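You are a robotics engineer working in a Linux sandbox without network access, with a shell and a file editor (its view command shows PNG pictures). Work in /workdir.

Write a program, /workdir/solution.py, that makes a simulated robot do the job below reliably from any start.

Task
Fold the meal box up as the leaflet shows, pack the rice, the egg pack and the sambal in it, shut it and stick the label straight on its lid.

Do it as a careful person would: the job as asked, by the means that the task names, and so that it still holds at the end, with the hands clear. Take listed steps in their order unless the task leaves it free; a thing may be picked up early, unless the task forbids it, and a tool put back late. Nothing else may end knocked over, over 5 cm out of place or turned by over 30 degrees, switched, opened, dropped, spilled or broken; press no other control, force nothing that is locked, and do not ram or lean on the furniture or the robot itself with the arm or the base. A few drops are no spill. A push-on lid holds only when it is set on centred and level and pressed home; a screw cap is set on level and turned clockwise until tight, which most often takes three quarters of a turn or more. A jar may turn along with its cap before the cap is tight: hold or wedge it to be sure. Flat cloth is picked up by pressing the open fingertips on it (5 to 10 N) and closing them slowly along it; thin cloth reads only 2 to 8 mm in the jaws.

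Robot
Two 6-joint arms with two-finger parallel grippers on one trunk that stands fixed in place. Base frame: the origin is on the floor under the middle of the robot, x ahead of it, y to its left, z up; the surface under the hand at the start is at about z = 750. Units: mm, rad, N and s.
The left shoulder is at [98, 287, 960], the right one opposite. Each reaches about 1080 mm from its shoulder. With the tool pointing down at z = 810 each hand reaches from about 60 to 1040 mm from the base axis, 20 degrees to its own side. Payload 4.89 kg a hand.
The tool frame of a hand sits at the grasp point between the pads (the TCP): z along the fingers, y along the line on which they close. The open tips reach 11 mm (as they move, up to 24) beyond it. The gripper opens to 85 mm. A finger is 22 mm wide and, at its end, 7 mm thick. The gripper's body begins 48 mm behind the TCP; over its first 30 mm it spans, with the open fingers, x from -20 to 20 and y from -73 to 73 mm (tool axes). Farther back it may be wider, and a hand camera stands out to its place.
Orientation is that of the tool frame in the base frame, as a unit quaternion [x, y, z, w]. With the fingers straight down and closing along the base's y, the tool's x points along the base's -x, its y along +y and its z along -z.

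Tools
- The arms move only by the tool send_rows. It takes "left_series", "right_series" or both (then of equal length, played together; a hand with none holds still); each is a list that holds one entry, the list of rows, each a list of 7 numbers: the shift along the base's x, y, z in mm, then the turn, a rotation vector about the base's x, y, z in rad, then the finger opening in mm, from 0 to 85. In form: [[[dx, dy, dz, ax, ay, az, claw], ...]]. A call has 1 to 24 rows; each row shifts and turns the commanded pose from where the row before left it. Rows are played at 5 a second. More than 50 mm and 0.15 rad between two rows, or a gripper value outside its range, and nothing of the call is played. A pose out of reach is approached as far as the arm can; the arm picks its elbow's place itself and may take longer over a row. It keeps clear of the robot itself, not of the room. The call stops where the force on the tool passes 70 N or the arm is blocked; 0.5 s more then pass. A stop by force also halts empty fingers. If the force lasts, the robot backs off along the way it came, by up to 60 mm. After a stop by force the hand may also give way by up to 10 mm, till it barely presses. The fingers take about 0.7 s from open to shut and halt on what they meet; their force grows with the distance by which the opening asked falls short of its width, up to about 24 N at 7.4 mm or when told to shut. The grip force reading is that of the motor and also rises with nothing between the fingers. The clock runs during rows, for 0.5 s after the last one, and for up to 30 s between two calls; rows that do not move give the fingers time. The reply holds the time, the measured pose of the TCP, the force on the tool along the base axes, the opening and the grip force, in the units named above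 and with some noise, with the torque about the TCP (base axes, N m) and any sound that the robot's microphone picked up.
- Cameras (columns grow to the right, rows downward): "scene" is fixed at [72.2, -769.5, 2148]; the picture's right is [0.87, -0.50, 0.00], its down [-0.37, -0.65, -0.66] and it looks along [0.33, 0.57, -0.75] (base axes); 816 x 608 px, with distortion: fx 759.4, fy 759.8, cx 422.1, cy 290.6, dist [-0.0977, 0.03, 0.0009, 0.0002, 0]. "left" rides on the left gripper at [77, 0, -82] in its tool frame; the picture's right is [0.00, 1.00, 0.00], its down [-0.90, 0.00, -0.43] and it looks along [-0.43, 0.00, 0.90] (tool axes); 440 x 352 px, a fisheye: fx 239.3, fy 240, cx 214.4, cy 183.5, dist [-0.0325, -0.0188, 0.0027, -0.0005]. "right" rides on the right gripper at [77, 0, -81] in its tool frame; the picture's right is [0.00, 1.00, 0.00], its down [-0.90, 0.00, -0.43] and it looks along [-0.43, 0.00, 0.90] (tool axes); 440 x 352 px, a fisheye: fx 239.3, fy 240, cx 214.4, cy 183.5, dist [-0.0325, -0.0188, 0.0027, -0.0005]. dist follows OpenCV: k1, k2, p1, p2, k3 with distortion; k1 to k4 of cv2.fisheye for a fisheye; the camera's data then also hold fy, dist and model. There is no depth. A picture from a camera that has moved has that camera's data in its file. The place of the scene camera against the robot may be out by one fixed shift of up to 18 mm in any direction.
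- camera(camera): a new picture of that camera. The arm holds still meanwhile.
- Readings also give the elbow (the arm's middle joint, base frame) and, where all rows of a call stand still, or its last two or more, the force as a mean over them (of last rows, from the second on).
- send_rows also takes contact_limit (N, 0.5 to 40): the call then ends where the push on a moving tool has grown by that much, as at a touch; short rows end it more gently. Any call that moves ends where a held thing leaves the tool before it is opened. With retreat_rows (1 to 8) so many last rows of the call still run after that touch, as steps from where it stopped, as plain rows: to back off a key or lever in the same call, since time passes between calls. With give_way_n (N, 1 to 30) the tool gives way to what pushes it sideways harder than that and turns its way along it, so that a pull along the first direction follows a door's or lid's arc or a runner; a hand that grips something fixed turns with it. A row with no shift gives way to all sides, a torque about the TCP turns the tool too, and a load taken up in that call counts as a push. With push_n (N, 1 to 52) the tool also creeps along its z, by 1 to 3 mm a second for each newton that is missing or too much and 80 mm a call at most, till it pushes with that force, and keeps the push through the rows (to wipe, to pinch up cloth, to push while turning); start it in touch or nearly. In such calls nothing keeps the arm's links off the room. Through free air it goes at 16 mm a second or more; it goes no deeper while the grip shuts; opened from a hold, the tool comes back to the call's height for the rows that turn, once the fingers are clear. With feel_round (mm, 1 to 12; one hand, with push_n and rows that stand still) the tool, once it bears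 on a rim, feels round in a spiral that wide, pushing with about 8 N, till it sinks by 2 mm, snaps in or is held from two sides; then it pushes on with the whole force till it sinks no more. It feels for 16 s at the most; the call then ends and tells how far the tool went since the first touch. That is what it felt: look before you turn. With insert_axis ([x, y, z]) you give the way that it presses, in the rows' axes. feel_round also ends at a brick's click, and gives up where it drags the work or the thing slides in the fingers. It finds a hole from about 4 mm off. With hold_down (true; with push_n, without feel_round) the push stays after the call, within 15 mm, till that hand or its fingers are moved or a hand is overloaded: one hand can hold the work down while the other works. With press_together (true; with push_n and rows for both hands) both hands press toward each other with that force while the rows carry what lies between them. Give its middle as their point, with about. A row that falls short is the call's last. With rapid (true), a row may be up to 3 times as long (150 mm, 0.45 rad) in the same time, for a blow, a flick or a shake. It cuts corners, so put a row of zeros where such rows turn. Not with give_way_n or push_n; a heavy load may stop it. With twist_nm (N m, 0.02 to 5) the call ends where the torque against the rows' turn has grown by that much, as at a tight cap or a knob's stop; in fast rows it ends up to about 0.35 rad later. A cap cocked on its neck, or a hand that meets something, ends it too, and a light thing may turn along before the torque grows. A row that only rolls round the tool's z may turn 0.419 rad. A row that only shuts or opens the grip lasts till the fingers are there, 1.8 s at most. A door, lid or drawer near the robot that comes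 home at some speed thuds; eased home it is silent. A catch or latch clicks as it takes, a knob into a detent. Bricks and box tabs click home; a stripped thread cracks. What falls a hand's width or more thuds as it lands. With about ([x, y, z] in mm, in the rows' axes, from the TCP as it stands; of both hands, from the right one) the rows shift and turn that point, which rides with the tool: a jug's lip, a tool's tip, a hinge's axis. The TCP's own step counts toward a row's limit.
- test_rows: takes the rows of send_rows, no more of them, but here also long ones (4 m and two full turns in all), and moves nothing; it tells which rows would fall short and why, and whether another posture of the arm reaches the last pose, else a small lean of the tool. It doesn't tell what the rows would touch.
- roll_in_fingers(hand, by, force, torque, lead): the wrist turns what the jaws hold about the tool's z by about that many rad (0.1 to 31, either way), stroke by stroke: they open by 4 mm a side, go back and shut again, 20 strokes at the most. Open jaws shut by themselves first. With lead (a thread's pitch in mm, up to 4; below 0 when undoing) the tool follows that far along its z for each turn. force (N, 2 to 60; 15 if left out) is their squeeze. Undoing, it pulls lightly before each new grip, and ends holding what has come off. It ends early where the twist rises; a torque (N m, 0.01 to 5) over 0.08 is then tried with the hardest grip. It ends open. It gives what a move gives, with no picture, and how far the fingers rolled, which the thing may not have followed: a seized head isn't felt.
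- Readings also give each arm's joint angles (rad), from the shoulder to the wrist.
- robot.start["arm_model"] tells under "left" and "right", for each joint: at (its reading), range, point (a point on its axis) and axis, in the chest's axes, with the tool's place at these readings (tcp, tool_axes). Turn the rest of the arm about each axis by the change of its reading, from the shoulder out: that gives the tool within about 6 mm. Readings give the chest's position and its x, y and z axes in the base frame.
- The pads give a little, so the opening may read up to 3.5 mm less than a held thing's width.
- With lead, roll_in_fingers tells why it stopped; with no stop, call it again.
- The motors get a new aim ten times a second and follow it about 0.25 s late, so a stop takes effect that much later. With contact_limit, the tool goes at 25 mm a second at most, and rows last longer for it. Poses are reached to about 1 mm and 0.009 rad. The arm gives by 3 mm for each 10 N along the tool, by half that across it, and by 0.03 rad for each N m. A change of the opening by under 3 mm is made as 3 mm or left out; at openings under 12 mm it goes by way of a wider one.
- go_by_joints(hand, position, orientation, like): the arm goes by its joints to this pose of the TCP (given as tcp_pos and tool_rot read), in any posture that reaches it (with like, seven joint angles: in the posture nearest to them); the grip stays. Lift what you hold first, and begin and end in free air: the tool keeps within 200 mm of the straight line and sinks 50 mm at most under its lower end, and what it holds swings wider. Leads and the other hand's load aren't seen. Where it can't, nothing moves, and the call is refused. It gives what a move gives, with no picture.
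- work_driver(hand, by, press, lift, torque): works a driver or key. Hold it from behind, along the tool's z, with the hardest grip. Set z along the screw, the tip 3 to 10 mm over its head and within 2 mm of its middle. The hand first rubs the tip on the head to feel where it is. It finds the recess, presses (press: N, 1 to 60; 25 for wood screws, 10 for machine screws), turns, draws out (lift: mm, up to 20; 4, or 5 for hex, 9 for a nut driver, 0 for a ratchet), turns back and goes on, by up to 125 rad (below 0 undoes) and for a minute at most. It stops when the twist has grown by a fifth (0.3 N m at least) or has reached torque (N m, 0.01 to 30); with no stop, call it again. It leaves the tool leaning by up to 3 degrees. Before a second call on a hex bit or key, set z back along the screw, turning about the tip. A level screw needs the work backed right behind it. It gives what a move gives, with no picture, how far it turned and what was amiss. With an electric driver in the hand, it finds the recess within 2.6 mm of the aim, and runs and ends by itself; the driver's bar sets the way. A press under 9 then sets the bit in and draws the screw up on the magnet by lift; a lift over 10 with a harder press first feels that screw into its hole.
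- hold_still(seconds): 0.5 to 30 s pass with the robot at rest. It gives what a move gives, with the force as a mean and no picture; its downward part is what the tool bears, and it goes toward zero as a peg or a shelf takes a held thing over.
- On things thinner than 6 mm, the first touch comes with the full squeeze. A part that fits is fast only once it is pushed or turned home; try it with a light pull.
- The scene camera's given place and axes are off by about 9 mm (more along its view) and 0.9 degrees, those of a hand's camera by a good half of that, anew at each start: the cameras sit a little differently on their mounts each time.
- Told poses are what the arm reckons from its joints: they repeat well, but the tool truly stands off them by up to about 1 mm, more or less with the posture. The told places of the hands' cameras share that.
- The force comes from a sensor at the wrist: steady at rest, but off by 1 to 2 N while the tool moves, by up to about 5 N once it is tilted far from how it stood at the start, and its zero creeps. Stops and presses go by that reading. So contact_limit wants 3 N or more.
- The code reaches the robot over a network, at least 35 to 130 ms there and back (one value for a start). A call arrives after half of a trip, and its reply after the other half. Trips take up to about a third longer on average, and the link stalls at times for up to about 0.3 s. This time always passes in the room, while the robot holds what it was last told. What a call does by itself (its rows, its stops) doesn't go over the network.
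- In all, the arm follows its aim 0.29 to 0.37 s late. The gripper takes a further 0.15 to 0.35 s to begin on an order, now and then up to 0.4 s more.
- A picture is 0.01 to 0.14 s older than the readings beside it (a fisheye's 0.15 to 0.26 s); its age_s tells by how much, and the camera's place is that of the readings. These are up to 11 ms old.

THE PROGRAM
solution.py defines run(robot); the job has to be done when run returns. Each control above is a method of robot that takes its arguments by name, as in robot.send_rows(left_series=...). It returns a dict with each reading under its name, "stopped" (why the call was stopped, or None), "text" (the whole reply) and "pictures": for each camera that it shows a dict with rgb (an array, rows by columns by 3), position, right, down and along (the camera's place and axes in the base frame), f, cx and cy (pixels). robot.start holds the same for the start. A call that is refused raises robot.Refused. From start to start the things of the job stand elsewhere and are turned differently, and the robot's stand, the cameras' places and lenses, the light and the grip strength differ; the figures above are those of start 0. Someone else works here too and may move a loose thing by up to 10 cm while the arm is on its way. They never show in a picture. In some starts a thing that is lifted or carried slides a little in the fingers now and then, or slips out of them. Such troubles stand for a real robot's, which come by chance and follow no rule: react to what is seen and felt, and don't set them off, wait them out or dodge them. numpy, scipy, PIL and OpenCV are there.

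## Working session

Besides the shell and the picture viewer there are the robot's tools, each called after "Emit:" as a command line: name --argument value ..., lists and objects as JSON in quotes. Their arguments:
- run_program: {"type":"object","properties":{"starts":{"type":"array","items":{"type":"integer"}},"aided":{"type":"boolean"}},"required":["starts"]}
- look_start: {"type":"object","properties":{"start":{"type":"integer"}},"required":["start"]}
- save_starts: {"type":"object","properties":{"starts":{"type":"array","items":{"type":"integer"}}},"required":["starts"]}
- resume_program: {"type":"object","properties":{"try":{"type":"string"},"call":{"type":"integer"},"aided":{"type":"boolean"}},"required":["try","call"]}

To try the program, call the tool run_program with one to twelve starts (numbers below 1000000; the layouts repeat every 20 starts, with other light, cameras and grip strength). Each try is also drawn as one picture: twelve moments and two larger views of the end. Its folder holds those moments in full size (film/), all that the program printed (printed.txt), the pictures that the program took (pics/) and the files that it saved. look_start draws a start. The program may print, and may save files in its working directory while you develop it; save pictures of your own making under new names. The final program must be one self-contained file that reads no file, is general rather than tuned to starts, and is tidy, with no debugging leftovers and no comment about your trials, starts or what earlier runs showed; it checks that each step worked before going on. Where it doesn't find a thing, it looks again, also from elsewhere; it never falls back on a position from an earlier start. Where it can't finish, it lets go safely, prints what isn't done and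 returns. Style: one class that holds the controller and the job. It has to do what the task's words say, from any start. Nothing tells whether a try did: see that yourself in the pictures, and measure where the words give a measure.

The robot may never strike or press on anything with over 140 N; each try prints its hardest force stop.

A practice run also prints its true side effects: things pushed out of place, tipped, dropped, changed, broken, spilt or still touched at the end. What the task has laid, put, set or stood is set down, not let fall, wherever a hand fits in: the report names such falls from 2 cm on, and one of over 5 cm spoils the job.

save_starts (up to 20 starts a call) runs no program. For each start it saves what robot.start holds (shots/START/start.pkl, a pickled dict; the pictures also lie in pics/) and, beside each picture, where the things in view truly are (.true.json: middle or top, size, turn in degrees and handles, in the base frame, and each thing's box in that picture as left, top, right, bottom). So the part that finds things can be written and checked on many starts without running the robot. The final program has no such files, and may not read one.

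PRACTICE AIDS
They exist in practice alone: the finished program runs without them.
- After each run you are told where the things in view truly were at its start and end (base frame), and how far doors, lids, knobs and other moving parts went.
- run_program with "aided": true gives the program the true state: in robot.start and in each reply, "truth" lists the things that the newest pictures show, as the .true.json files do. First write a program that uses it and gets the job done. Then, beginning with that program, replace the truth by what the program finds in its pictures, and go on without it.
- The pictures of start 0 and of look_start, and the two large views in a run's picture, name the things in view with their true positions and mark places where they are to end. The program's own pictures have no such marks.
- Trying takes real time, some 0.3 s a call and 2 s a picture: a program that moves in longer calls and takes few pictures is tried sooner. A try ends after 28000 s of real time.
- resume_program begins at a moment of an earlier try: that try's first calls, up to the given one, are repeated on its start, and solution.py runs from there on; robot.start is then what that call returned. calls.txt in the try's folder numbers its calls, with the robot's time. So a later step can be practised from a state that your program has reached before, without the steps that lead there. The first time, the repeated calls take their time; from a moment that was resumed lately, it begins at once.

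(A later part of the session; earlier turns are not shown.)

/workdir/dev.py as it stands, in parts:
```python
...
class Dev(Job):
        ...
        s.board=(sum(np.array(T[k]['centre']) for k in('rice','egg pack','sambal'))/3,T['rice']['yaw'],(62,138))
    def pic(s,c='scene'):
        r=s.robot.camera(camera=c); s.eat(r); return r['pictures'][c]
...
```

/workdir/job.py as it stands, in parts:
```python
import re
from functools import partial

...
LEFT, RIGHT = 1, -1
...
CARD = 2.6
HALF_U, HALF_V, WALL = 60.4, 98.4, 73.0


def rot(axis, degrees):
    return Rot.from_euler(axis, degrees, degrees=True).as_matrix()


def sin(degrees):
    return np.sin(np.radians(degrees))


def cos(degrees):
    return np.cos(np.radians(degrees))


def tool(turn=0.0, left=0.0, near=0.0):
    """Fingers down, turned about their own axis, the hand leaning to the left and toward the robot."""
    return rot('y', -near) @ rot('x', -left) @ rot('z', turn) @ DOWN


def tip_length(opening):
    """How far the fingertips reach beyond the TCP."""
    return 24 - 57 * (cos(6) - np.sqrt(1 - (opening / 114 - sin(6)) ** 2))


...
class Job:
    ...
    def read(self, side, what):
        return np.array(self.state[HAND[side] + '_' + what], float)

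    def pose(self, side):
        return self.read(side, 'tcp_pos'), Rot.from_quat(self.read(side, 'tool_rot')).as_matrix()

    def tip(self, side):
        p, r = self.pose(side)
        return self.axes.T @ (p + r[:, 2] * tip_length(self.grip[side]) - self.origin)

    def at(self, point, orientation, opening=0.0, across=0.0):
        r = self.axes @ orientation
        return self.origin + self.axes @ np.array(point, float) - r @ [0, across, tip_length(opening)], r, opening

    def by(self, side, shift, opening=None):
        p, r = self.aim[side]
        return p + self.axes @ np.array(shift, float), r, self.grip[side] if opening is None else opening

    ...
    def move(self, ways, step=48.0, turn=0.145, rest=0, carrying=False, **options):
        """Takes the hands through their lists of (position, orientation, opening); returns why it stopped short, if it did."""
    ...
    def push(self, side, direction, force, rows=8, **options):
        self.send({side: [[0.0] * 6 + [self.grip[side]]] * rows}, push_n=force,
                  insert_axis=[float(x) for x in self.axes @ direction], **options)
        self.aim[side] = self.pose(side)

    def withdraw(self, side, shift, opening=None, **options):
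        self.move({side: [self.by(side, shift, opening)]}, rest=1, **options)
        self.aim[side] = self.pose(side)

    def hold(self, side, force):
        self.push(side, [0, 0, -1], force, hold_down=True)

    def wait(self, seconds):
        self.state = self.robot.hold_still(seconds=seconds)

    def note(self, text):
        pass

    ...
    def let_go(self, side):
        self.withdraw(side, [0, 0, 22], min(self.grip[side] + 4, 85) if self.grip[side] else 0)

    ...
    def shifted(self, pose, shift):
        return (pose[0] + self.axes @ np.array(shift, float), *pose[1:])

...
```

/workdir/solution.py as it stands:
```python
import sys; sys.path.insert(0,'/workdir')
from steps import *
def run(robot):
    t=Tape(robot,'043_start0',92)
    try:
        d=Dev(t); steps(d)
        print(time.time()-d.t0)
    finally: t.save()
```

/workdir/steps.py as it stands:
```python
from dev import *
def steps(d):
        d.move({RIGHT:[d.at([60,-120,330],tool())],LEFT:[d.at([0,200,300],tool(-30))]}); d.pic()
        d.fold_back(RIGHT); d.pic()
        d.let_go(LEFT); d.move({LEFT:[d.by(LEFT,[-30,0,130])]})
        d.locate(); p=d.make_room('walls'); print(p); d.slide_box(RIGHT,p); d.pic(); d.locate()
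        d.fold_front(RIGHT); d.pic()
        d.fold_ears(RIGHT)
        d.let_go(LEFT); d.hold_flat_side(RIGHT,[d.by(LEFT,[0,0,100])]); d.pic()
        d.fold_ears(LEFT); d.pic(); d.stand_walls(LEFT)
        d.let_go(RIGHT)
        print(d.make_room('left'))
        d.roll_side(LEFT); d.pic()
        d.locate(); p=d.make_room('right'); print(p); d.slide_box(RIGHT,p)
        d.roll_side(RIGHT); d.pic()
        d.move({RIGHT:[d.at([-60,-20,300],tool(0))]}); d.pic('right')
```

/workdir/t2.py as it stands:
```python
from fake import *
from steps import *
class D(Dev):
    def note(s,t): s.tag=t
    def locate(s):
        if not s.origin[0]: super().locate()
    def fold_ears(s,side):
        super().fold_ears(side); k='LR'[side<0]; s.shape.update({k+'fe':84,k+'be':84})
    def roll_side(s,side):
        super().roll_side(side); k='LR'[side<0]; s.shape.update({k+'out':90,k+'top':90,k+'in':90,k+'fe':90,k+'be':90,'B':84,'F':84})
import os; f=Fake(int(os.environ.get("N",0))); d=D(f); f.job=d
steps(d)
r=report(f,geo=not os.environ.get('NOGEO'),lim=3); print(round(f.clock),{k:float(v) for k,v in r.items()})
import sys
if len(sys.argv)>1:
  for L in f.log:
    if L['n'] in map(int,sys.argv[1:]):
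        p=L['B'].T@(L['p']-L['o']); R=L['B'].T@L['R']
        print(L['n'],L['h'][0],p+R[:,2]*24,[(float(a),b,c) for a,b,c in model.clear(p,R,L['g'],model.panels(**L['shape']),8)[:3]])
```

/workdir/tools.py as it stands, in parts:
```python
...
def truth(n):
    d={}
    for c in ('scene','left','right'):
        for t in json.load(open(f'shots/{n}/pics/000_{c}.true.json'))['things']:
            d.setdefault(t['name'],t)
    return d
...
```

Emit:
resume_program --try "043_start0" --call 92 --aided true

```text
start 0: the program ran to its end; ended at 280 s after 22 calls; force stops 0; side effects: none; picture: runs/044_start0/film.png
truly, at the start (base frame, mm): meal box middle [505.0, 119.0, 751.0], turned -92.0 degrees; rice middle [712.0, 333.0, 768.0], turned 15.0 degrees; meal box inside top [509.0, 119.0, 753.0], turned -92.0 degrees; egg pack middle [690.0, 415.0, 768.0], turned 15.0 degrees; sambal middle [670.0, 493.0, 767.0], turned 15.0 degrees; label middle [673.0, -202.0, 825.0], turned -94.0 degrees; meal box right back ear middle [596.0, -6.0, 751.0], turned to 0.0 degrees (shut 90.0, open 0.0); meal box right outer wall middle [500.0, -16.0, 751.0], turned to -0.0 degrees (shut 90.0, open 0.0); meal box right wall top middle [499.0, -56.0, 751.0], turned to 0.0 degrees (shut 90.0, open 0.0); meal box right inner wall middle [498.0, -95.0, 751.0], turned to 0.0 degrees (shut 90.0, open 0.0); meal board middle [689.0, 420.0, 765.0], turned 15.0 degrees; meal box right lid wing middle [693.0, -2.0, 751.0], turned to 0.0 degrees (shut 90.0, open 0.0); meal box left inner wall middle [512.0, 333.0, 751.0], turned to 0.0 degrees (shut 90.0, open 0.0); meal box back wall middle [602.0, 116.0, 751.0], turned to -0.0 degrees (shut 90.0, open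 0.0); meal box right front ear middle [405.0, 0.0, 751.0], turned to -0.0 degrees (shut 90.0, open 0.0); meal box left wall top middle [511.0, 294.0, 751.0], turned to 0.0 degrees (shut 90.0, open 0.0)
truly, at the end (base frame, mm): meal box middle [520.0, 59.0, 751.0], turned -100.0 degrees; rice middle [712.0, 333.0, 768.0], turned 15.0 degrees; meal box inside top [524.0, 58.0, 753.0], turned -100.0 degrees; egg pack middle [690.0, 415.0, 768.0], turned 15.0 degrees; sambal middle [670.0, 493.0, 767.0], turned 15.0 degrees; label middle [673.0, -202.0, 825.0], turned -94.0 degrees; meal box left lid wing middle [600.0, 160.0, 883.0], turned to 0.2 degrees (shut 90.0, open 0.0); meal box left wall top middle [537.0, 153.0, 825.0], turned to 86.7 degrees (shut 90.0, open 0.0); meal box tuck flap middle [577.0, 48.0, 975.0], turned to 0.2 degrees (shut 90.0, open 0.0); meal box left front ear middle [504.0, 159.0, 787.0], turned to 89.5 degrees (shut 90.0, open 0.0); meal box left outer wall middle [537.0, 156.0, 788.0], turned to 89.6 degrees (shut 90.0, open 0.0); meal box left inner wall middle [536.0, 149.0, 789.0], turned to 92.8 degrees (shut 90.0, open 0.0); meal box lid middle [579.0, 48.0, 883.0], turned to 1.7 degrees (shut 90.0, open 0.0); meal box front wall middle [460.0, 70.0, 788.0], turned to 89.2 degrees (shut 90.0, open 0.0); meal box right lid wing middle [558.0, -64.0, 883.0], turned to 0.9 degrees (shut 90.0, open 0.0); meal box back wall middle [580.0, 48.0, 788.0], turned to 89.3 degrees (shut 90.0, open 0.0)
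truly, parts that move: meal box right back ear turns from 90 (shut) to 0 (open) degrees: 0 at the start, 0 to 90 on the way, 89.5 at the end; meal box right outer wall turns from 90 (shut) to 0 (open) degrees: -0 at the start, -0 to 90.4 on the way, 89.6 at the end; meal box right wall top turns from 90 (shut) to 0 (open) degrees: 0 at the start, -0.7 to 90 on the way, 88.9 at the end; meal box right inner wall turns from 90 (shut) to 0 (open) degrees: 0 at the start, 0 to 137.6 on the way, 90.5 at the end; meal box right lid wing turns from 90 (shut) to 0 (open) degrees: 0 at the start, 0 to 0.9 on the way, 0.9 at the end; meal box left inner wall turns from 90 (shut) to 0 (open) degrees: 0 at the start, 0 to 124.6 on the way, 92.8 at the end; meal box back wall turns from 90 (shut) to 0 (open) degrees: -0 at the start, -0 to 89.3 on the way, 89.3 at the end; meal box right front ear turns from 90 (shut) to 0 (open) degrees: -0 at the start, -0 to 90 on the way, 89.5 at the end
[510.  60. -10.]
None
down #92 t=235.5 |l [0.1 95.2 14.1] F[-0.5 -0.7 8.7] w9 | Lout=90 Lin=120 Ltop=60 B=86
     >> ['heard: click, click']
pressed #93 t=238.6 |l [0.7 94.8 8.2] F[-8.2 1.1 47.1] w10 | Lin=93 Ltop=88 F=88 B=88 box[0. 0. 1.] yaw0 tilt1
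opened #94 t=240.4 |l [-0.7 94.7 14.7] F[-0.1 -0.8 -0.4] w50 | 
rolled #95 t=241.9 |l [-20.7 154.6 145.3] F[-0.4 -0.9 -0.4] w50 | 
None
held #98 t=248.5 |l [-3.3 27.9 3.7] F[-6.2 0.5 27.6] w0 |r [-1.2 -261.4 2. ] F[-0. 0.2 0. ] w0 | 
landed #99 t=250.7 |r [-1.2 -261.7 -0.1] F[-1.4 1.4 2.9] w0 | 
edge #100 t=253.2 |r [-1.1 -254.3 -0.2] F[-0.6 -12. 3.2] w0 | 
side lift #101 t=256.9 |r [-1.3 -217. 64. ] F[-0.2 -4.5 5.5] w0 | Rin=50 Rtop=12
side lifted #102 t=258.0 |r [-1.3 -257.7 52.2] F[0. 0.4 -0.2] w0 | Rin=20 Rtop=-1
rolled over #104 t=263.1 |l [-3.8 28. 3.8] F[-4.8 1.3 27.1] w0 |r [-0.3 -153.2 19.3] F[0.1 -2.6 3. ] w50 | Rin=138 Rtop=8 Rout=8
raised #105 t=268.1 |r [0.3 -75.8 45.9] F[0.7 -1.8 2.3] w48 | Rin=123 Rtop=7 Rout=90 Rfe=90 Rbe=90
holder gone #107 t=270.9 |l [-34.7 177.1 155.2] F[0. -0.7 0.8] w0 |r [0.4 -75.2 44.8] F[0.3 0.2 -0.7] w48 | Rin=125 Rout=89 box[-0.3 2. 1. ] yaw0 tilt0
down #108 t=273.7 |r [0.6 -95.1 15.1] F[0.3 -2.6 8.6] w10 | Rout=90 Rin=122 Rtop=57
     >> ['heard: click, click', 'stopped in row 5 (right hand): the held thing left the tool; the commanded pose is now the measured one']
pressed #109 t=275.2 |r [0.4 -94.8 8.5] F[-0.7 -0.6 2.5] w10 | Rin=90 Rtop=90 F=89 B=89
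opened #110 t=277.0 |r [0.5 -94.7 33.1] F[0. 0.4 -1. ] w50 | Rtop=89 box[4.1 -0.4 0. ] yaw-1 tilt0
rolled #111 t=278.5 |r [-19.6 -154.3 162.9] F[-0.1 0.2 -0.6] w50 | box[4.1 -0.4 0. ] yaw-1 tilt0
115.86656260490417
```

```bash
cd /workdir; cp job.py job_044.py; ls runs/044_start0/pics; python - <<'E'
import cv2,glob
f=sorted(glob.glob('/workdir/runs/044_start0/pics/*right.png'))[-1]
a=cv2.resize(cv2.imread(f),None,fx=2,fy=2,interpolation=cv2.INTER_CUBIC)
cv2.imwrite('/workdir/v/a.png',a)
E
ls runs/003_start0/pics | tr '\n' ' '
```

```text
130_scene.json
130_scene.png
148_scene.json
148_scene.png
150_right.json
150_right.png
000_left.json 000_left.png 000_right.json 000_right.png 000_scene.json 000_scene.png 006_right.json 006_right.png 009_right.json 009_right.png 013_right.json 013_right.png 016_right.json 016_right.png 019_right.json 019_right.png 023_right.json 023_right.png 026_right.json 026_right.png 030_right.json 030_right.png 033_right.json 033_right.png 036_right.json 036_right.png 041_right.json 041_right.png 045_right.json 045_right.png 048_right.json 048_right.png 051_right.json 051_right.png 055_right.json 055_right.png 060_right.json 060_right.png 065_right.json 065_right.png 067_scene.json 067_scene.png 
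```

View /workdir/v/a.png

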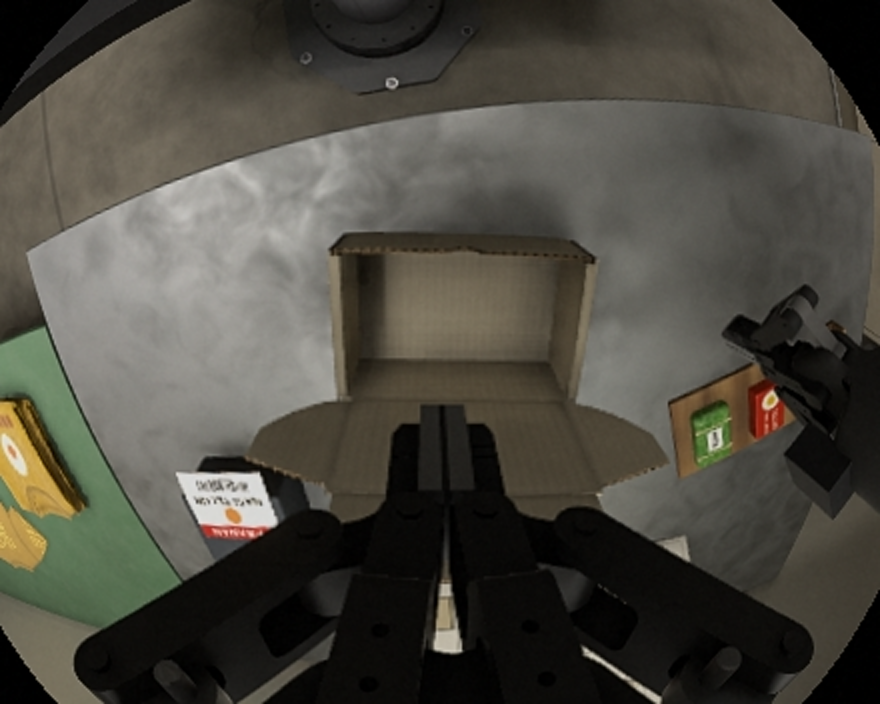

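```bash
cd /workdir; python - <<'E'
import cv2,numpy as np
ims=[cv2.resize(cv2.imread(f'runs/003_start0/pics/{n}_right.png'),None,fx=1.6,fy=1.6,interpolation=cv2.INTER_CUBIC)[::-1,::-1] for n in('026','030','033','036')]
cv2.imwrite('v/a.png',np.vstack([np.hstack(ims[:2]),np.hstack(ims[2:])]))
E
python - <<'E'
import sys; sys.path.insert(0,'/workdir')
import os; os.chdir('/workdir')
import tools
T=tools.truth(0)
for k in('rice','egg pack','sambal','meal box inside','label','meal board','meal box','meal box lid'):
    print(T.get(k))
print(list(T))
E
```

```text
{'name': 'rice', 'centre': [712.0, 333.0, 768.0], 'size': [80.0, 50.0, 20.0], 'yaw': 15.0, 'tilt': 0, 'foot_top_z': [758.0, 778.0]}
{'name': 'egg pack', 'centre': [690.0, 415.0, 768.0], 'size': [70.0, 48.0, 21.0], 'yaw': 15.0, 'tilt': 0, 'foot_top_z': [758.0, 779.0]}
{'name': 'sambal', 'centre': [670.0, 493.0, 767.0], 'size': [47.0, 47.0, 19.0], 'yaw': 15.0, 'tilt': 0, 'foot_top_z': [758.0, 777.0], 'box': [360, 227, 379, 244]}
{'name': 'meal box inside', 'top': [509.0, 119.0, 753.0], 'size': [152.0, 94.0], 'yaw': -92.0}
{'name': 'label', 'centre': [673.0, -202.0, 825.0], 'size': [100.0, 92.0, 0.0], 'yaw': -94.0, 'tilt': 0, 'foot_top_z': [824.0, 826.0], 'box': [499, 398, 565, 456]}
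{'name': 'meal board', 'centre': [689.0, 420.0, 765.0], 'size': [120.0, 270.0, 30.0], 'yaw': 15.0, 'tilt': 0, 'foot_top_z': [750.0, 780.0], 'box': [337, 210, 423, 296]}
{'name': 'meal box', 'centre': [505.0, 119.0, 751.0], 'size': [196.0, 121.0, 3.0], 'yaw': -92.0, 'tilt': 0, 'foot_top_z': [750.0, 753.0], 'box': [339, 328, 427, 394]}
None
['meal box', 'rice', 'meal box inside', 'egg pack', 'sambal', 'label', 'meal box right back ear', 'meal box right outer wall', 'meal box right wall top', 'meal box right inner wall', 'meal board', 'meal box right lid wing', 'meal box left inner wall', 'meal box back wall', 'meal box right front ear', 'meal box left wall top']
```

View /workdir/v/a.png

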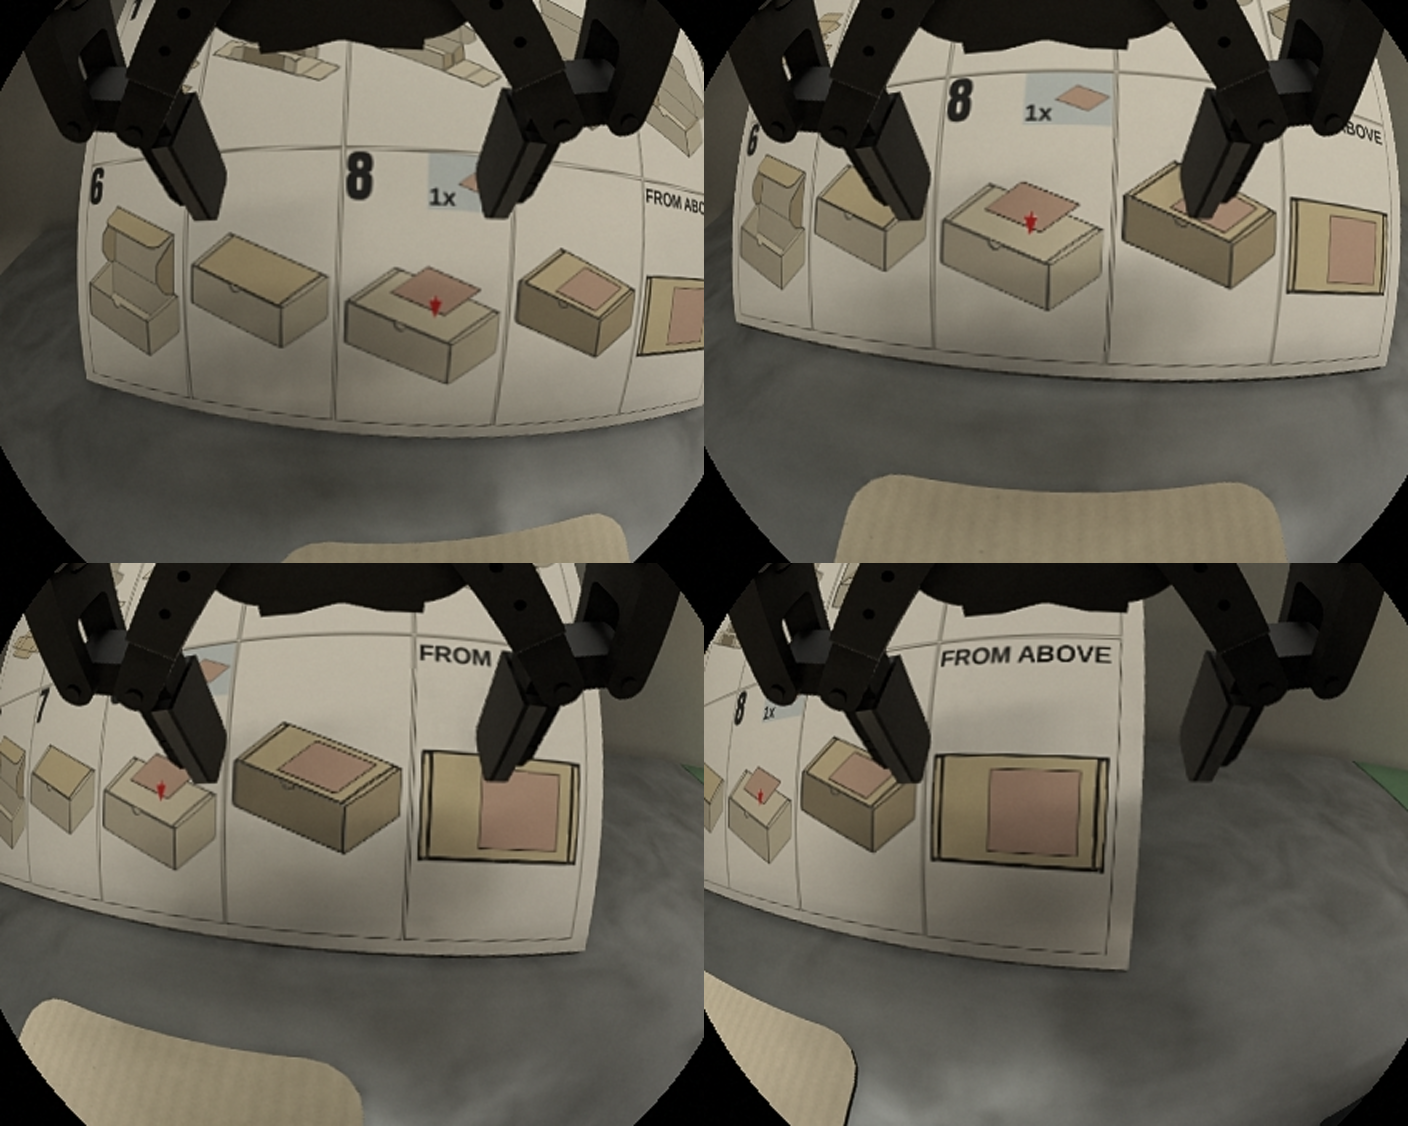

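```bash
cd /workdir; cat >> job.py <<'E'

    # ---------------------------------------------------------------- packing
    def pack(self, name):
        width, near, u, side = FOOD[name]
        foot, turn = self.find_food(name)

        def holding(foot, axes, opening, back=0.0):
            r = axes @ tool(near=near)
            return foot + axes @ [0, 0, 7] - r[:, 2] * (tip_length(width) + back), r, opening

        grasp = holding(foot, rot('z', turn), width + 18)
        self.move({LEFT: [self.shifted(grasp, [0, 0, 190]), self.shifted(grasp, [0, 0, 40]), grasp]}, rest=1)
        self.note('at ' + name)
        self.move({LEFT: [self.by(LEFT, [0, 0, 0], 0)]}, rest=1)
        self.note('gripped')
        tilt = 22 * abs(side)
        axes = self.axes @ rot('x', tilt * side)
        v = side * (31 + width / 2 * cos(tilt)) if side else -11
        foot = self.origin + self.axes @ [u, v, CARD + 1 + width / 2 * sin(tilt)]
        place = holding(foot, axes, 0)
        self.move({LEFT: [self.by(LEFT, [0, 0, 130]), self.shifted(place, [-40, 110 - v, 130]), self.shifted(place, [-10, -12 * side, 110]),
                          self.shifted(place, [0, -10 * side, 15]), (*place, 8)]}, rest=1, carrying=True)
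        self.note('placed')
        self.move({LEFT: [holding(foot, axes, width + 6)]}, rest=1)
        self.note('released')
        clear = holding(foot, axes, width + 6, 30)
        self.move({LEFT: [(*clear, 10), self.shifted(clear, [-20, 0, 95]), self.shifted(clear, [-50, 150, 120])]})
        self.note('packed')

    # ---------------------------------------------------------------- shutting
    def take_tuck(self, side, other_way):
        r = tool(-90 * side, near=-2)
        self.move({side: [self.at([50, 190 * side, 290], r, 85), self.at([68, 0, 290], r, 85), self.at([65, 0, 222], r, 85)], -side: other_way})
        self.move({side: [self.by(side, [0, 0, 0], 0)]}, rest=1)
        self.hold(side, 8)
        self.note('tuck held')

    def fold_wing(self, side):
        r = rot('z', 4 * side) @ tool(0, left=side * 60)

        def wing(angle, gap=0.0):
            along = np.array([-sin(angle), side * cos(angle), 0])
            out = np.array([cos(angle), side * sin(angle), 0])
            finger = max(-out @ r @ [x, y, -4] + 4 * np.hypot(*(out @ r)[::2]) for x in (-7, 7) for y in (-7, 7))
            finger = max(finger, *(-out @ r @ [x, y, -7] for x in (-11, 11) for y in (-13, 13)))
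            return self.at([63, side * 86.9, 135] + np.interp(angle, [0, 90], [48, 42]) * along + (CARD / 2 + finger + gap) * out, r)

        first = wing(0, 15)
        self.take_tuck(-side, [self.shifted(first, [-60, 110 * side, 50]), self.shifted(first, [0, 60 * side, 20]), first])
        angles = [0, 15, 30, 45, 60, 75, 90, 105, 120, 134, 144, 150]
        for i in range(0, 12, 3):
            self.move({side: [wing(a) for a in angles[i:i + 3]]}, step=14)
            self.note('wing')
        self.wait(3)
        last = wing(70)
        self.move({side: [wing(a) for a in (130, 110, 90)] + [last, self.shifted(last, [-20, 70 * side, 20])]}, step=30)
        self.note('wing done')
E
python - <<'E'
s=open('/workdir/job.py').read()
s=s.replace("HALF_U, HALF_V, WALL = 60.4, 98.4, 73.0\n","HALF_U, HALF_V, WALL = 60.4, 98.4, 73.0\n# width in the jaws, lean of the hand, place in the box (ahead, side)\nFOOD = {'rice': (50, 18, 14, LEFT), 'egg pack': (48, 18, 19, RIGHT), 'sambal': (47, 0, -29, 0)}\n")
open('/workdir/job.py','w').write(s)
s=open('/workdir/dev.py').read()
s=s.replace("    def pic(s,c='scene'):","""    def find_food(s,n):
        t=s.truth[n]; return np.array([*t['centre'][:2],t['foot_top_z'][0]]),t['yaw']
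    def pic(s,c='scene'):""")
s=s.replace("        import re\n","""        for n in ('rice','egg pack','sambal','label'):
            t=s.truth.get(n)
            if t:
                cur=np.r_[t['centre'],t['yaw'],t['tilt']]
                if np.abs(cur-s.last.setdefault(n,cur)).max()>0.9: s.last[n]=cur; a+=f" {n[:4]}{s.axes.T@(np.array(t['centre'])-s.origin)} y{t['yaw']-np.degrees(np.arctan2(s.axes[1,0],s.axes[0,0])):.0f} t{t['tilt']}"
        import re
""")
open('/workdir/dev.py','w').write(s)
E
cat >> steps.py <<'E'
        d.locate(); d.move({RIGHT:[d.at([-60,-220,200],tool(0))]})
        for n in FOOD: d.pic(); d.locate(); d.pack(n)
        d.pic(); d.locate()
        d.fold_wing(LEFT)
E
sed -i "s/Tape(robot,'043_start0',92)/Tape(robot,'044_start0',113)/" solution.py; tail -3 runs/044_start0/calls.txt
python - <<'E'
s=open('/workdir/t2.py').read()
s=s.replace("'B':84,'F':84})","'B':89,'F':89})")
open('/workdir/t2.py','w').write(s)
E
python t2.py | tail -1 | grep -o "(1[1-9][0-9][^:]*:[^,]*"
```

```text
112 278.6 s camera
113 280.4 s send_rows
114 280.4 s camera
(111, 'holder gone', 'r', 'link-/Rfe'): -1.0
(111, 'holder gone', 'r', 'foll-/Rfe'): 2.0
(111, 'holder gone', 'r', 'link-/Rbe'): 2.3
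(112, 'down', 'r', 'link-/Rbe'): -1.1
(112, 'down', 'r', 'link-/Rfe'): -1.0
(112, 'down', 'r', 'foll-/Rfe'): 2.0
(139, 'packed', 'r', 'link+/tuck'): -0.9
(139, 'packed', 'r', 'link-/tuck'): 1.7
(139, 'packed', 'r', 'foll+/tuck'): 2.3
(140, 'packed', 'r', 'link+/tuck'): -1.0
(140, 'packed', 'r', 'link-/tuck'): 1.8
(140, 'packed', 'r', 'foll+/tuck'): 2.2}
```

```bash
cd /workdir; sed -i "s/self.at(\[65, 0, 222\], r, 85)/self.at([65, 0, 232], r, 85)/" job.py; python t2.py | tail -1 | grep -o "(1[2-9][0-9][^:]*:[^,]*"
```

```text
(140, 'packed', 'r', 'foll+/tuck'): 2.6}
```

Emit:
resume_program --try "044_start0" --call 113 --aided true

```text
start 0: the program ran to its end; ended at 346 s after 30 calls; force stops 0; side effects: meal flap is still touched; picture: runs/045_start0/film.png
truly, at the start (base frame, mm): meal box middle [505.0, 119.0, 751.0], turned -92.0 degrees; rice middle [712.0, 333.0, 768.0], turned 15.0 degrees; meal box inside top [509.0, 119.0, 753.0], turned -92.0 degrees; egg pack middle [690.0, 415.0, 768.0], turned 15.0 degrees; sambal middle [670.0, 493.0, 767.0], turned 15.0 degrees; label middle [673.0, -202.0, 825.0], turned -94.0 degrees; meal box right back ear middle [596.0, -6.0, 751.0], turned to 0.0 degrees (shut 90.0, open 0.0); meal box right outer wall middle [500.0, -16.0, 751.0], turned to -0.0 degrees (shut 90.0, open 0.0); meal box right wall top middle [499.0, -56.0, 751.0], turned to 0.0 degrees (shut 90.0, open 0.0); meal box right inner wall middle [498.0, -95.0, 751.0], turned to 0.0 degrees (shut 90.0, open 0.0); meal board middle [689.0, 420.0, 765.0], turned 15.0 degrees; meal box right lid wing middle [693.0, -2.0, 751.0], turned to 0.0 degrees (shut 90.0, open 0.0); meal box left inner wall middle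 [512.0, 333.0, 751.0], turned to 0.0 degrees (shut 90.0, open 0.0); meal box back wall middle [602.0, 116.0, 751.0], turned to -0.0 degrees (shut 90.0, open 0.0); meal box right front ear middle [405.0, 0.0, 751.0], turned to -0.0 degrees (shut 90.0, open 0.0); meal box left wall top middle [511.0, 294.0, 751.0], turned to 0.0 degrees (shut 90.0, open 0.0)
truly, at the end (base frame, mm): meal box middle [519.0, 55.0, 752.0], turned -103.0 degrees; rice middle [541.0, 108.0, 763.0], turned -11.0 degrees; meal box inside top [523.0, 54.0, 753.0], turned -103.0 degrees; egg pack middle [528.0, -2.0, 763.0], turned -11.0 degrees; sambal middle [489.0, 50.0, 763.0], turned -12.0 degrees; label middle [673.0, -202.0, 825.0], turned -94.0 degrees; meal box tuck flap middle [584.0, 41.0, 975.0], turned to 0.4 degrees (shut 90.0, open 0.0); meal box lid middle [581.0, 41.0, 883.0], turned to -1.4 degrees (shut 90.0, open 0.0); meal box left lid wing middle [574.0, 134.0, 884.0], turned to 86.0 degrees (shut 90.0, open 0.0); meal box left wall top middle [540.0, 148.0, 825.0], turned to 86.5 degrees (shut 90.0, open 0.0); meal box right lid wing middle [556.0, -70.0, 883.0], turned to 0.8 degrees (shut 90.0, open 0.0); meal box left outer wall middle [541.0, 151.0, 788.0], turned to 89.6 degrees (shut 90.0, open 0.0); meal box left inner wall middle [539.0, 144.0, 789.0], turned to 92.9 degrees (shut 90.0, open 0.0); meal box left front ear middle [507.0, 155.0, 787.0], turned to 89.5 degrees (shut 90.0, open 0.0); meal box right wall top middle [499.0, -38.0, 825.0], turned to 88.9 degrees (shut 90.0, open 0.0); meal box back wall middle [579.0, 42.0, 788.0], turned to 89.3 degrees (shut 90.0, open 0.0)
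truly, parts that move: meal box right back ear turns from 90 (shut) to 0 (open) degrees: 0 at the start, 0 to 90 on the way, 89.5 at the end; meal box right outer wall turns from 90 (shut) to 0 (open) degrees: -0 at the start, -0 to 90.4 on the way, 89.6 at the end; meal box right wall top turns from 90 (shut) to 0 (open) degrees: 0 at the start, -0.7 to 90 on the way, 88.9 at the end; meal box right inner wall turns from 90 (shut) to 0 (open) degrees: 0 at the start, 0 to 137.6 on the way, 90.5 at the end; meal box right lid wing turns from 90 (shut) to 0 (open) degrees: 0 at the start, 0 to 0.9 on the way, 0.8 at the end; meal box left inner wall turns from 90 (shut) to 0 (open) degrees: 0 at the start, 0 to 124.6 on the way, 92.9 at the end; meal box back wall turns from 90 (shut) to 0 (open) degrees: -0 at the start, -0 to 89.4 on the way, 89.3 at the end; meal box right front ear turns from 90 (shut) to 0 (open) degrees: -0 at the start, -0 to 90 on the way, 89.5 at the end
[510.  60. -10.]
None
None
at rice #117 t=286.5 |l [140. 302.4 18.7] F[0.3 -1. -0.1] w69 |r [-60.7 -220. 200.3] F[-0.2 0.4 -0.5] w0 | 
gripped #118 t=288.7 |l [141.9 303.4 12.2] F[0.5 -0.9 -0.1] w48 | 
placed #119 t=292.8 |l [14.5 52.3 16.6] F[0.5 -1. -1.9] w48 | Ltop=87 box[1.2 -6.9 0. ] yaw-3 tilt0 rice[14.5 50.3 22. ] y-0 t22
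released #120 t=294.1 |l [13.3 50.9 20.2] F[0.6 -1.1 -1.2] w56 | box[1.7 -3.8 0. ] yaw-3 tilt0 rice[14. 53.2 13. ] y-2 t0
packed #121 t=297.2 |l [-46.1 190.3 166.5] F[0.5 -1.1 -1. ] w56 | box[1.7 -3.8 0. ] yaw-3 tilt0
at egg pack #123 t=300.4 |l [82.6 388.7 18.6] F[0.1 -0.5 -0.2] w66 |r [-50.4 -219. 199.9] F[-0.3 0.2 -0.5] w0 | 
gripped #124 t=302.9 |l [84.3 389.8 12.5] F[0.1 -0.9 -0.3] w48 | egg [83.5 389.8 18. ] y28 t0
placed #125 t=307.4 |l [19.8 -51.2 16. ] F[-0.7 -0.8 1.2] w48 | egg [19.5 -48.9 22. ] y0 t22
released #126 t=308.9 |l [18.7 -49.8 19.3] F[-0.4 -1. 0.9] w54 | egg [19. -51. 13.] y-1 t0
packed #127 t=311.6 |l [-40.6 109.8 166. ] F[-0.1 -0.8 1.1] w54 | 
at sambal #129 t=315.3 |l [46.5 460.4 18.3] F[0.2 -0.7 0.8] w65 | 
gripped #130 t=317.7 |l [46.5 460.5 12.3] F[0.2 -1. 0.9] w47 | 
placed #131 t=322.2 |l [-28.6 -11.1 7.7] F[-0.2 -0.6 0.8] w47 | egg [20.4 -52.8 13. ] y1 t0 samb[-29.3 -10.9 13. ] y0 t0
released #132 t=323.7 |l [-28.6 -11.1 11.2] F[0.1 -0.9 1.2] w53 | samb[-28.3 -10.6 12. ] y0 t0
packed #133 t=326.5 |l [-79.3 138.9 160.5] F[0.3 -0.3 0. ] w53 | 
tuck held #137 t=335.1 |l [90.7 135.4 135.1] F[-0.8 0.1 3.7] w0 |r [65.1 -0. 219.2] F[0.2 -0.3 7.6] w3 | lid=-1 samb[-28.3 -10.6 13. ] y0 t0
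wing #138 t=336.7 |l [50.4 133.4 135.2] F[1.6 0.2 3.3] w0 |r [64.6 0.2 219.2] F[-1.8 -1.2 8.8] w3 | Lwing=27 box[-1.9 -0.4 0. ] yaw1 tilt0 rice[7.6 56.1 13. ] y2 t0 egg [19.6 -54. 13. ] y2 t0 samb[-30.1 -12.1 12. ] y1 t0
wing #139 t=338.0 |l [23.2 106.1 134.6] F[0.2 1.1 3.7] w0 | Lwing=72 box[-1.9 -0.4 1. ] yaw1 tilt0 samb[-30.1 -12.1 13. ] y1 t0
wing #140 t=339.3 |l [22.1 74.1 135.1] F[-0.9 2.6 3.7] w0 | Lwing=118 box[-1.9 -0.4 1. ] yaw1 tilt0
wing #141 t=340.6 |l [31.6 56.9 135.2] F[-2.3 1.2 5.2] w0 |r [65.2 0.1 219.2] F[0.3 0.6 7.5] w3 | Lwing=150 box[-1.9 -0.4 1. ] yaw1 tilt0 egg [19.6 -54. 14. ] y2 t0
wing done #143 t=346.3 |l [4.9 179.5 155. ] F[-1. -0.9 4. ] w0 | Lwing=86 box[-1.9 -0.4 1. ] yaw0 tilt0 egg [19.6 -54. 13. ] y2 t0
134.2118787765503
```

```bash
cd /workdir; python - <<'E'
s=open('job.py').read()
s=s.replace("self.move({LEFT: [self.by(LEFT, [0, 0, 130]), self.shifted(place, [-40, 110 - v, 130]),","self.move({LEFT: [self.by(LEFT, [0, 0, 130]), self.shifted(place, [-25 - u, 220 - v, 130]), self.shifted(place, [-25 - u, 90 - v, 130]),")
s+='''
    def leave_tuck(self, side):
        self.move({side: [self.by(side, [0, 0, 3], 50)]}, rest=1)
        self.move({side: [self.by(side, [0, 0, 65]), self.by(side, [-10, 200 * side, 65])]})

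    def fold_tuck(self, side):
        """Turns the pinched tuck flap about its crease."""
        p, r = self.pose(side)
        crease = self.origin + self.axes @ [self.tip(side)[0], 0, 190]

        def turned(angle, back=0.0, opening=0):
            turn = self.axes @ rot('y', -angle) @ self.axes.T
            return crease + turn @ (p - crease - back * r[:, 2]), turn @ r, opening

        for way in ((8, 16, 24), (32, 40, 48, 56), (64, 72, 80, 88, 96)):
            self.move({side: [turned(a) for a in way]})
            self.note('tuck')
        self.wait(2)
        self.move({side: [turned(a) for a in range(88, 50, -8)]})
        self.move({side: [turned(56, 0, 40)]}, rest=1)
        self.move({side: [turned(56, 55, 40)]})
        self.note('tuck done')

    def shut_lid(self, side):
        def fingertip_on(lid, tuck, along_lid, along_tuck):
            """Fingertip contacts on the outsides of the lid and the tuck flap, in the side view."""
            crease = np.array([HALF_U - 117.5 * sin(lid), 74.3 + 117.5 * cos(lid)])
            a = lid + tuck
            return (crease + along_lid * np.array([sin(lid), -cos(lid)]) + 4.6 * np.array([cos(lid), sin(lid)]),
                    crease + along_tuck * np.array([-sin(a), cos(a)]) + 4.6 * np.array([cos(a), sin(a)]))

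        def jaws(point, near, opening, finger):
            r = tool(-90 * side, near=near)
            return self.at(np.array([point[0], 15 * side, point[1]]) + 3.3 * r[:, 2], r, opening, across=finger * side * (opening / 2 + 3.3))

        def astride(lid, tuck, along_lid, along_tuck):
            back, front = fingertip_on(lid, tuck, along_lid, along_tuck)
            d = back - front
            return jaws(back, np.degrees(np.arctan2(d[1], d[0])), np.hypot(*d) - 6.6, 1)

        r = tool(90 * side, left=-18 * side)
        self.move({-side: [self.at([0, -150 * side, 130], r, 40), self.at([0, -103 * side, 82], r, 40)],
                   side: [self.shifted(jaws(fingertip_on(0, 50, 0, 48)[1], 0, 50, -1), [0, 0, 25])]})
        self.hold(-side, 20)
        self.note('wall held')
        for way in ([jaws(fingertip_on(lid, tuck, 0, 47)[1], 0, 50, -1) for lid, tuck in ((0, 52), (3, 65), (5, 80))],
                    [jaws(fingertip_on(lid, tuck, 0, 46)[1], -5, 48, -1) for lid, tuck in ((5, 92), (4, 104))] + [astride(4, 116, 30, 45)],
                    [astride(a, 116, 30 + a / 7, 45 - a / 20) for a in range(10, 35, 6)],
                    [astride(a, 116, 30 + a / 7, 45 - a / 20) for a in range(40, 65, 6)],
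                    [jaws(fingertip_on(lid, 0, at, 0)[0], near, 42, 1) for lid, at, near in ((67, 30, 20), (71, 24, 12), (77, 24, 5), (84, 25, 0), (90, 26, 0))]):
            self.move({side: way}, step=14)
            self.note('lid')
        self.push(side, [0, 0, -1], 10, rows=10)
        self.note('lid pressed')
        self.withdraw(side, [0, 0, 60])
        self.note('lid left')
        self.let_go(-side)
        self.note('lid left')
'''
open('job.py','w').write(s)
E
cat >> steps.py <<'E'
        d.leave_tuck(RIGHT); d.pic(); d.locate(); d.fold_wing(RIGHT)
        d.fold_tuck(LEFT); d.pic(); d.locate()
        d.shut_lid(LEFT); d.pic()
E
python - <<'E'
import re
s=open('/workdir/t2.py').read()
s=s.replace("import os;","""    def fold_wing(s,side):
        super().fold_wing(side); s.shape['LR'[side<0]+'wing']=86
    def fold_tuck(s,side):
        s.shape['tuck']=70; super().fold_tuck(side); s.shape['tuck']=52
import os;""")
open('/workdir/t2.py','w').write(s)
E
python t2.py | tail -1 | grep -o "(1[2-9][0-9][^:]*:[^,]*"
```

```text
(140, 'packed', 'r', 'foll+/tuck'): 2.6
(152, 'wing done', 'l', 'foll-/tuck'): 2.6
(161, 'tuck', 'l', 'foll-/tuck'): 0.6
(161, 'tuck', 'l', 'foll+/tuck'): 0.5
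(163, 'tuck', 'l', 'foll+/tuck'): 0.5
(163, 'tuck', 'l', 'foll-/tuck'): 0.6
(170, 'lid', 'l', 'link-/tuck'): -1.1
(170, 'lid', 'l', 'foll-/tuck'): 1.8
(171, 'lid', 'l', 'link-/tuck'): -1.2
(171, 'lid', 'l', 'foll+/tuck'): -1.3
(171, 'lid', 'l', 'link+/tuck'): -1.2
(171, 'lid', 'l', 'palm/tuck'): -1.2
(171, 'lid', 'l', 'coup+/tuck'): -1.3
(172, 'lid', 'l', 'coup+/tuck'): -1.2
(172, 'lid', 'l', 'drv+/tuck'): 2.0
(175, 'lid pressed', 'l', 'drv+/tuck'): -0.5
(175, 'lid pressed', 'l', 'coup+/tuck'): 0.3
(176, 'lid left', 'r', 'box/tuck'): 1.8}
```

```bash
cd /workdir; sed -i "s/Tape(robot,'044_start0',113)/Tape(robot,'045_start0',143)/" solution.py; tail -2 runs/045_start0/calls.txt
```

```text
142 344.2 s hold_still
143 346.3 s send_rows
```

Emit:
resume_program --try "045_start0" --call 143 --aided true

```text
start 0: the program ran to its end; ended at 405 s after 32 calls; force stops 0; side effects: none; picture: runs/046_start0/film.png
truly, at the start (base frame, mm): meal box middle [505.0, 119.0, 751.0], turned -92.0 degrees; rice middle [712.0, 333.0, 768.0], turned 15.0 degrees; meal box inside top [509.0, 119.0, 753.0], turned -92.0 degrees; egg pack middle [690.0, 415.0, 768.0], turned 15.0 degrees; sambal middle [670.0, 493.0, 767.0], turned 15.0 degrees; label middle [673.0, -202.0, 825.0], turned -94.0 degrees; meal box right back ear middle [596.0, -6.0, 751.0], turned to 0.0 degrees (shut 90.0, open 0.0); meal box right outer wall middle [500.0, -16.0, 751.0], turned to -0.0 degrees (shut 90.0, open 0.0); meal box right wall top middle [499.0, -56.0, 751.0], turned to 0.0 degrees (shut 90.0, open 0.0); meal box right inner wall middle [498.0, -95.0, 751.0], turned to 0.0 degrees (shut 90.0, open 0.0); meal board middle [689.0, 420.0, 765.0], turned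 15.0 degrees; meal box right lid wing middle [693.0, -2.0, 751.0], turned to 0.0 degrees (shut 90.0, open 0.0); meal box left inner wall middle [512.0, 333.0, 751.0], turned to 0.0 degrees (shut 90.0, open 0.0); meal box back wall middle [602.0, 116.0, 751.0], turned to -0.0 degrees (shut 90.0, open 0.0); meal box right front ear middle [405.0, 0.0, 751.0], turned to -0.0 degrees (shut 90.0, open 0.0); meal box left wall top middle [511.0, 294.0, 751.0], turned to 0.0 degrees (shut 90.0, open 0.0)
truly, at the end (base frame, mm): meal box middle [521.0, 55.0, 751.0], turned -103.0 degrees; rice middle [543.0, 108.0, 763.0], turned -12.0 degrees; meal box inside top [525.0, 54.0, 753.0], turned -103.0 degrees; egg pack middle [529.0, -2.0, 763.0], turned -12.0 degrees; sambal middle [491.0, 50.0, 762.0], turned -13.0 degrees; label middle [673.0, -202.0, 825.0], turned -94.0 degrees; meal box right wall top middle [499.0, -38.0, 825.0], turned to 88.7 degrees (shut 90.0, open 0.0); meal box right lid wing middle [502.0, -31.0, 795.0], turned to 89.2 degrees (shut 90.0, open 0.0); meal box right outer wall middle [498.0, -41.0, 788.0], turned to 89.6 degrees (shut 90.0, open 0.0); meal box right inner wall middle [500.0, -34.0, 789.0], turned to 90.7 degrees (shut 90.0, open 0.0); meal box lid middle [521.0, 55.0, 822.0], turned to 91.2 degrees (shut 90.0, open 0.0); meal box front wall middle [462.0, 69.0, 788.0], turned to 89.3 degrees (shut 90.0, open 0.0); meal box left wall top middle [543.0, 147.0, 825.0], turned to 86.2 degrees (shut 90.0, open 0.0); meal box left lid wing middle [542.0, 139.0, 795.0], turned to 89.2 degrees (shut 90.0, open 0.0); meal box back wall middle [579.0, 41.0, 788.0], turned to 91.0 degrees (shut 90.0, open 0.0); meal box left inner wall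 middle [542.0, 144.0, 789.0], turned to 93.2 degrees (shut 90.0, open 0.0)
truly, parts that move: meal box right back ear turns from 90 (shut) to 0 (open) degrees: 0 at the start, 0 to 0 on the way, 0 at the end; meal box right outer wall turns from 90 (shut) to 0 (open) degrees: -0 at the start, -0 to 89.7 on the way, 89.6 at the end; meal box right wall top turns from 90 (shut) to 0 (open) degrees: 0 at the start, 0 to 88.9 on the way, 88.7 at the end; meal box right inner wall turns from 90 (shut) to 0 (open) degrees: 0 at the start, 0 to 90.7 on the way, 90.7 at the end; meal box right lid wing turns from 90 (shut) to 0 (open) degrees: 0 at the start, 0 to 150.9 on the way, 89.2 at the end; meal box left inner wall turns from 90 (shut) to 0 (open) degrees: 0 at the start, 0 to 93.2 on the way, 93.2 at the end; meal box back wall turns from 90 (shut) to 0 (open) degrees: -0 at the start, -0 to 91 on the way, 91 at the end; meal box right front ear turns from 90 (shut) to 0 (open) degrees: -0 at the start, -0 to 89.5 on the way, 89.5 at the end
| Rwing=26 box[-1.2 0.7 0. ] yaw-1 tilt0 rice[9.3 57.6 13. ] y1 t0 egg [19.4 -53. 13. ] y1 t0 samb[-29.5 -9.9 12. ] y0 t0
wing #151 t=362.8 |r [23.2 -105.4 130.6] F[0.2 -1.9 1.2] w0 | Rwing=73 box[-1.2 0.7 0. ] yaw-1 tilt0 samb[-29.5 -9.9 13. ] y0 t0
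wing #152 t=364.1 |l [64.7 1.3 218.2] F[0.4 -1.4 6.7] w3 |r [22.7 -74. 131. ] F[-0.2 -3.9 0. ] w0 | Rwing=118 box[-1.2 0.7 0. ] yaw-1 tilt0
wing #153 t=365.5 |l [65.4 1.4 218.2] F[0.6 -0.5 8.8] w3 |r [32.5 -57.3 131.1] F[-1.1 -2.6 0.6] w0 | Rwing=151 box[-1.2 0.7 1. ] yaw-1 tilt0 egg [19.4 -53. 14. ] y1 t0
wing done #155 t=371.2 |r [4.9 -179. 150.9] F[0. -0.5 0.6] w0 | Rwing=86 box[-1.2 0.7 1. ] yaw0 tilt0 egg [19.4 -53. 13. ] y1 t0
tuck #156 t=372.5 |l [53. 1. 216.6] F[-1.3 -0.8 9.3] w3 | tuck=21 lid=4 box[-0.2 1. 3. ] yaw0 tilt3 rice[10.3 57.8 15. ] y1 t3 egg [20.4 -52.8 15. ] y1 t3 samb[-28.3 -10.6 17. ] y0 t3
tuck #157 t=374.0 |l [40.7 0.6 207.4] F[-1.6 -0.7 9. ] w3 | tuck=53 box[1. 0.2 3. ] yaw0 tilt2 rice[11.5 57. 15. ] y1 t2 egg [22.6 -53.3 15. ] y1 t2 samb[-26.2 -11.2 16. ] y0 t2
     >> ['the left forearm leant on something, up to 30 N', 'stopped in row 5 (left hand): the arm was blocked (forearm on something outside); the commanded pose is now the measured one']
tuck #158 t=376.0 |l [35.9 0.8 189.6] F[-1.5 0.4 2.1] w3 | tuck=94 lid=2 box[2.2 -0.5 1. ] yaw0 tilt1 rice[12.4 57.3 14. ] y1 t1 egg [22.6 -53.3 14. ] y1 t1 samb[-26.2 -11.2 14. ] y0 t1
tuck done #162 t=384.0 |l [-3.7 1.4 238.1] F[-0.4 -1. -0.9] w40 | tuck=52 lid=1 box[1.9 0.4 0. ] yaw0 tilt0 rice[12.4 57.3 13. ] y1 t0 egg [22.6 -53.3 13. ] y1 t0 samb[-26.2 -11.2 12. ] y0 t0
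wall held #165 t=390.1 |l [54.3 15. 248.1] F[-0.6 -0. 0.8] w50 |r [0.7 -101.9 73.7] F[-2.9 -0.8 20.7] w42 | 
lid #166 t=392.1 |l [31.3 15.1 197.3] F[0. 0.3 2.7] w50 | tuck=75 lid=8 B=90
lid #167 t=393.4 |l [33.2 14.8 165.7] F[-1. 0.4 4.7] w44 | tuck=114
lid #168 t=395.1 |l [-6.3 15.3 139.6] F[-0.1 0.6 4.5] w45 | Rwing=88 lid=32 Lwing=87
lid #169 t=396.8 |l [-28.1 15.1 97.2] F[-4.2 -0.1 4.6] w45 | tuck=115 Rwing=89 lid=62 Lwing=89
     >> ['stopped in row 5 (left hand): the held thing left the tool; the commanded pose is now the measured one']
lid #171 t=399.5 |l [-55.7 14.3 75.9] F[-0.1 -0.2 2.9] w41 | tuck=91 lid=89 rice[9.5 56.6 13. ] y1 t0
lid pressed #172 t=402.2 |l [-54.8 14.5 71.1] F[0.5 0.4 9.3] w43 | tuck=88 lid=91
lid left #173 t=403.6 |l [-55.5 14.3 127. ] F[0.2 -0.7 0.1] w42 | 
lid left #174 t=404.7 |r [-0.1 -102.4 87.3] F[0. -0.2 0.1] w45 | 
127.3191785812378
```

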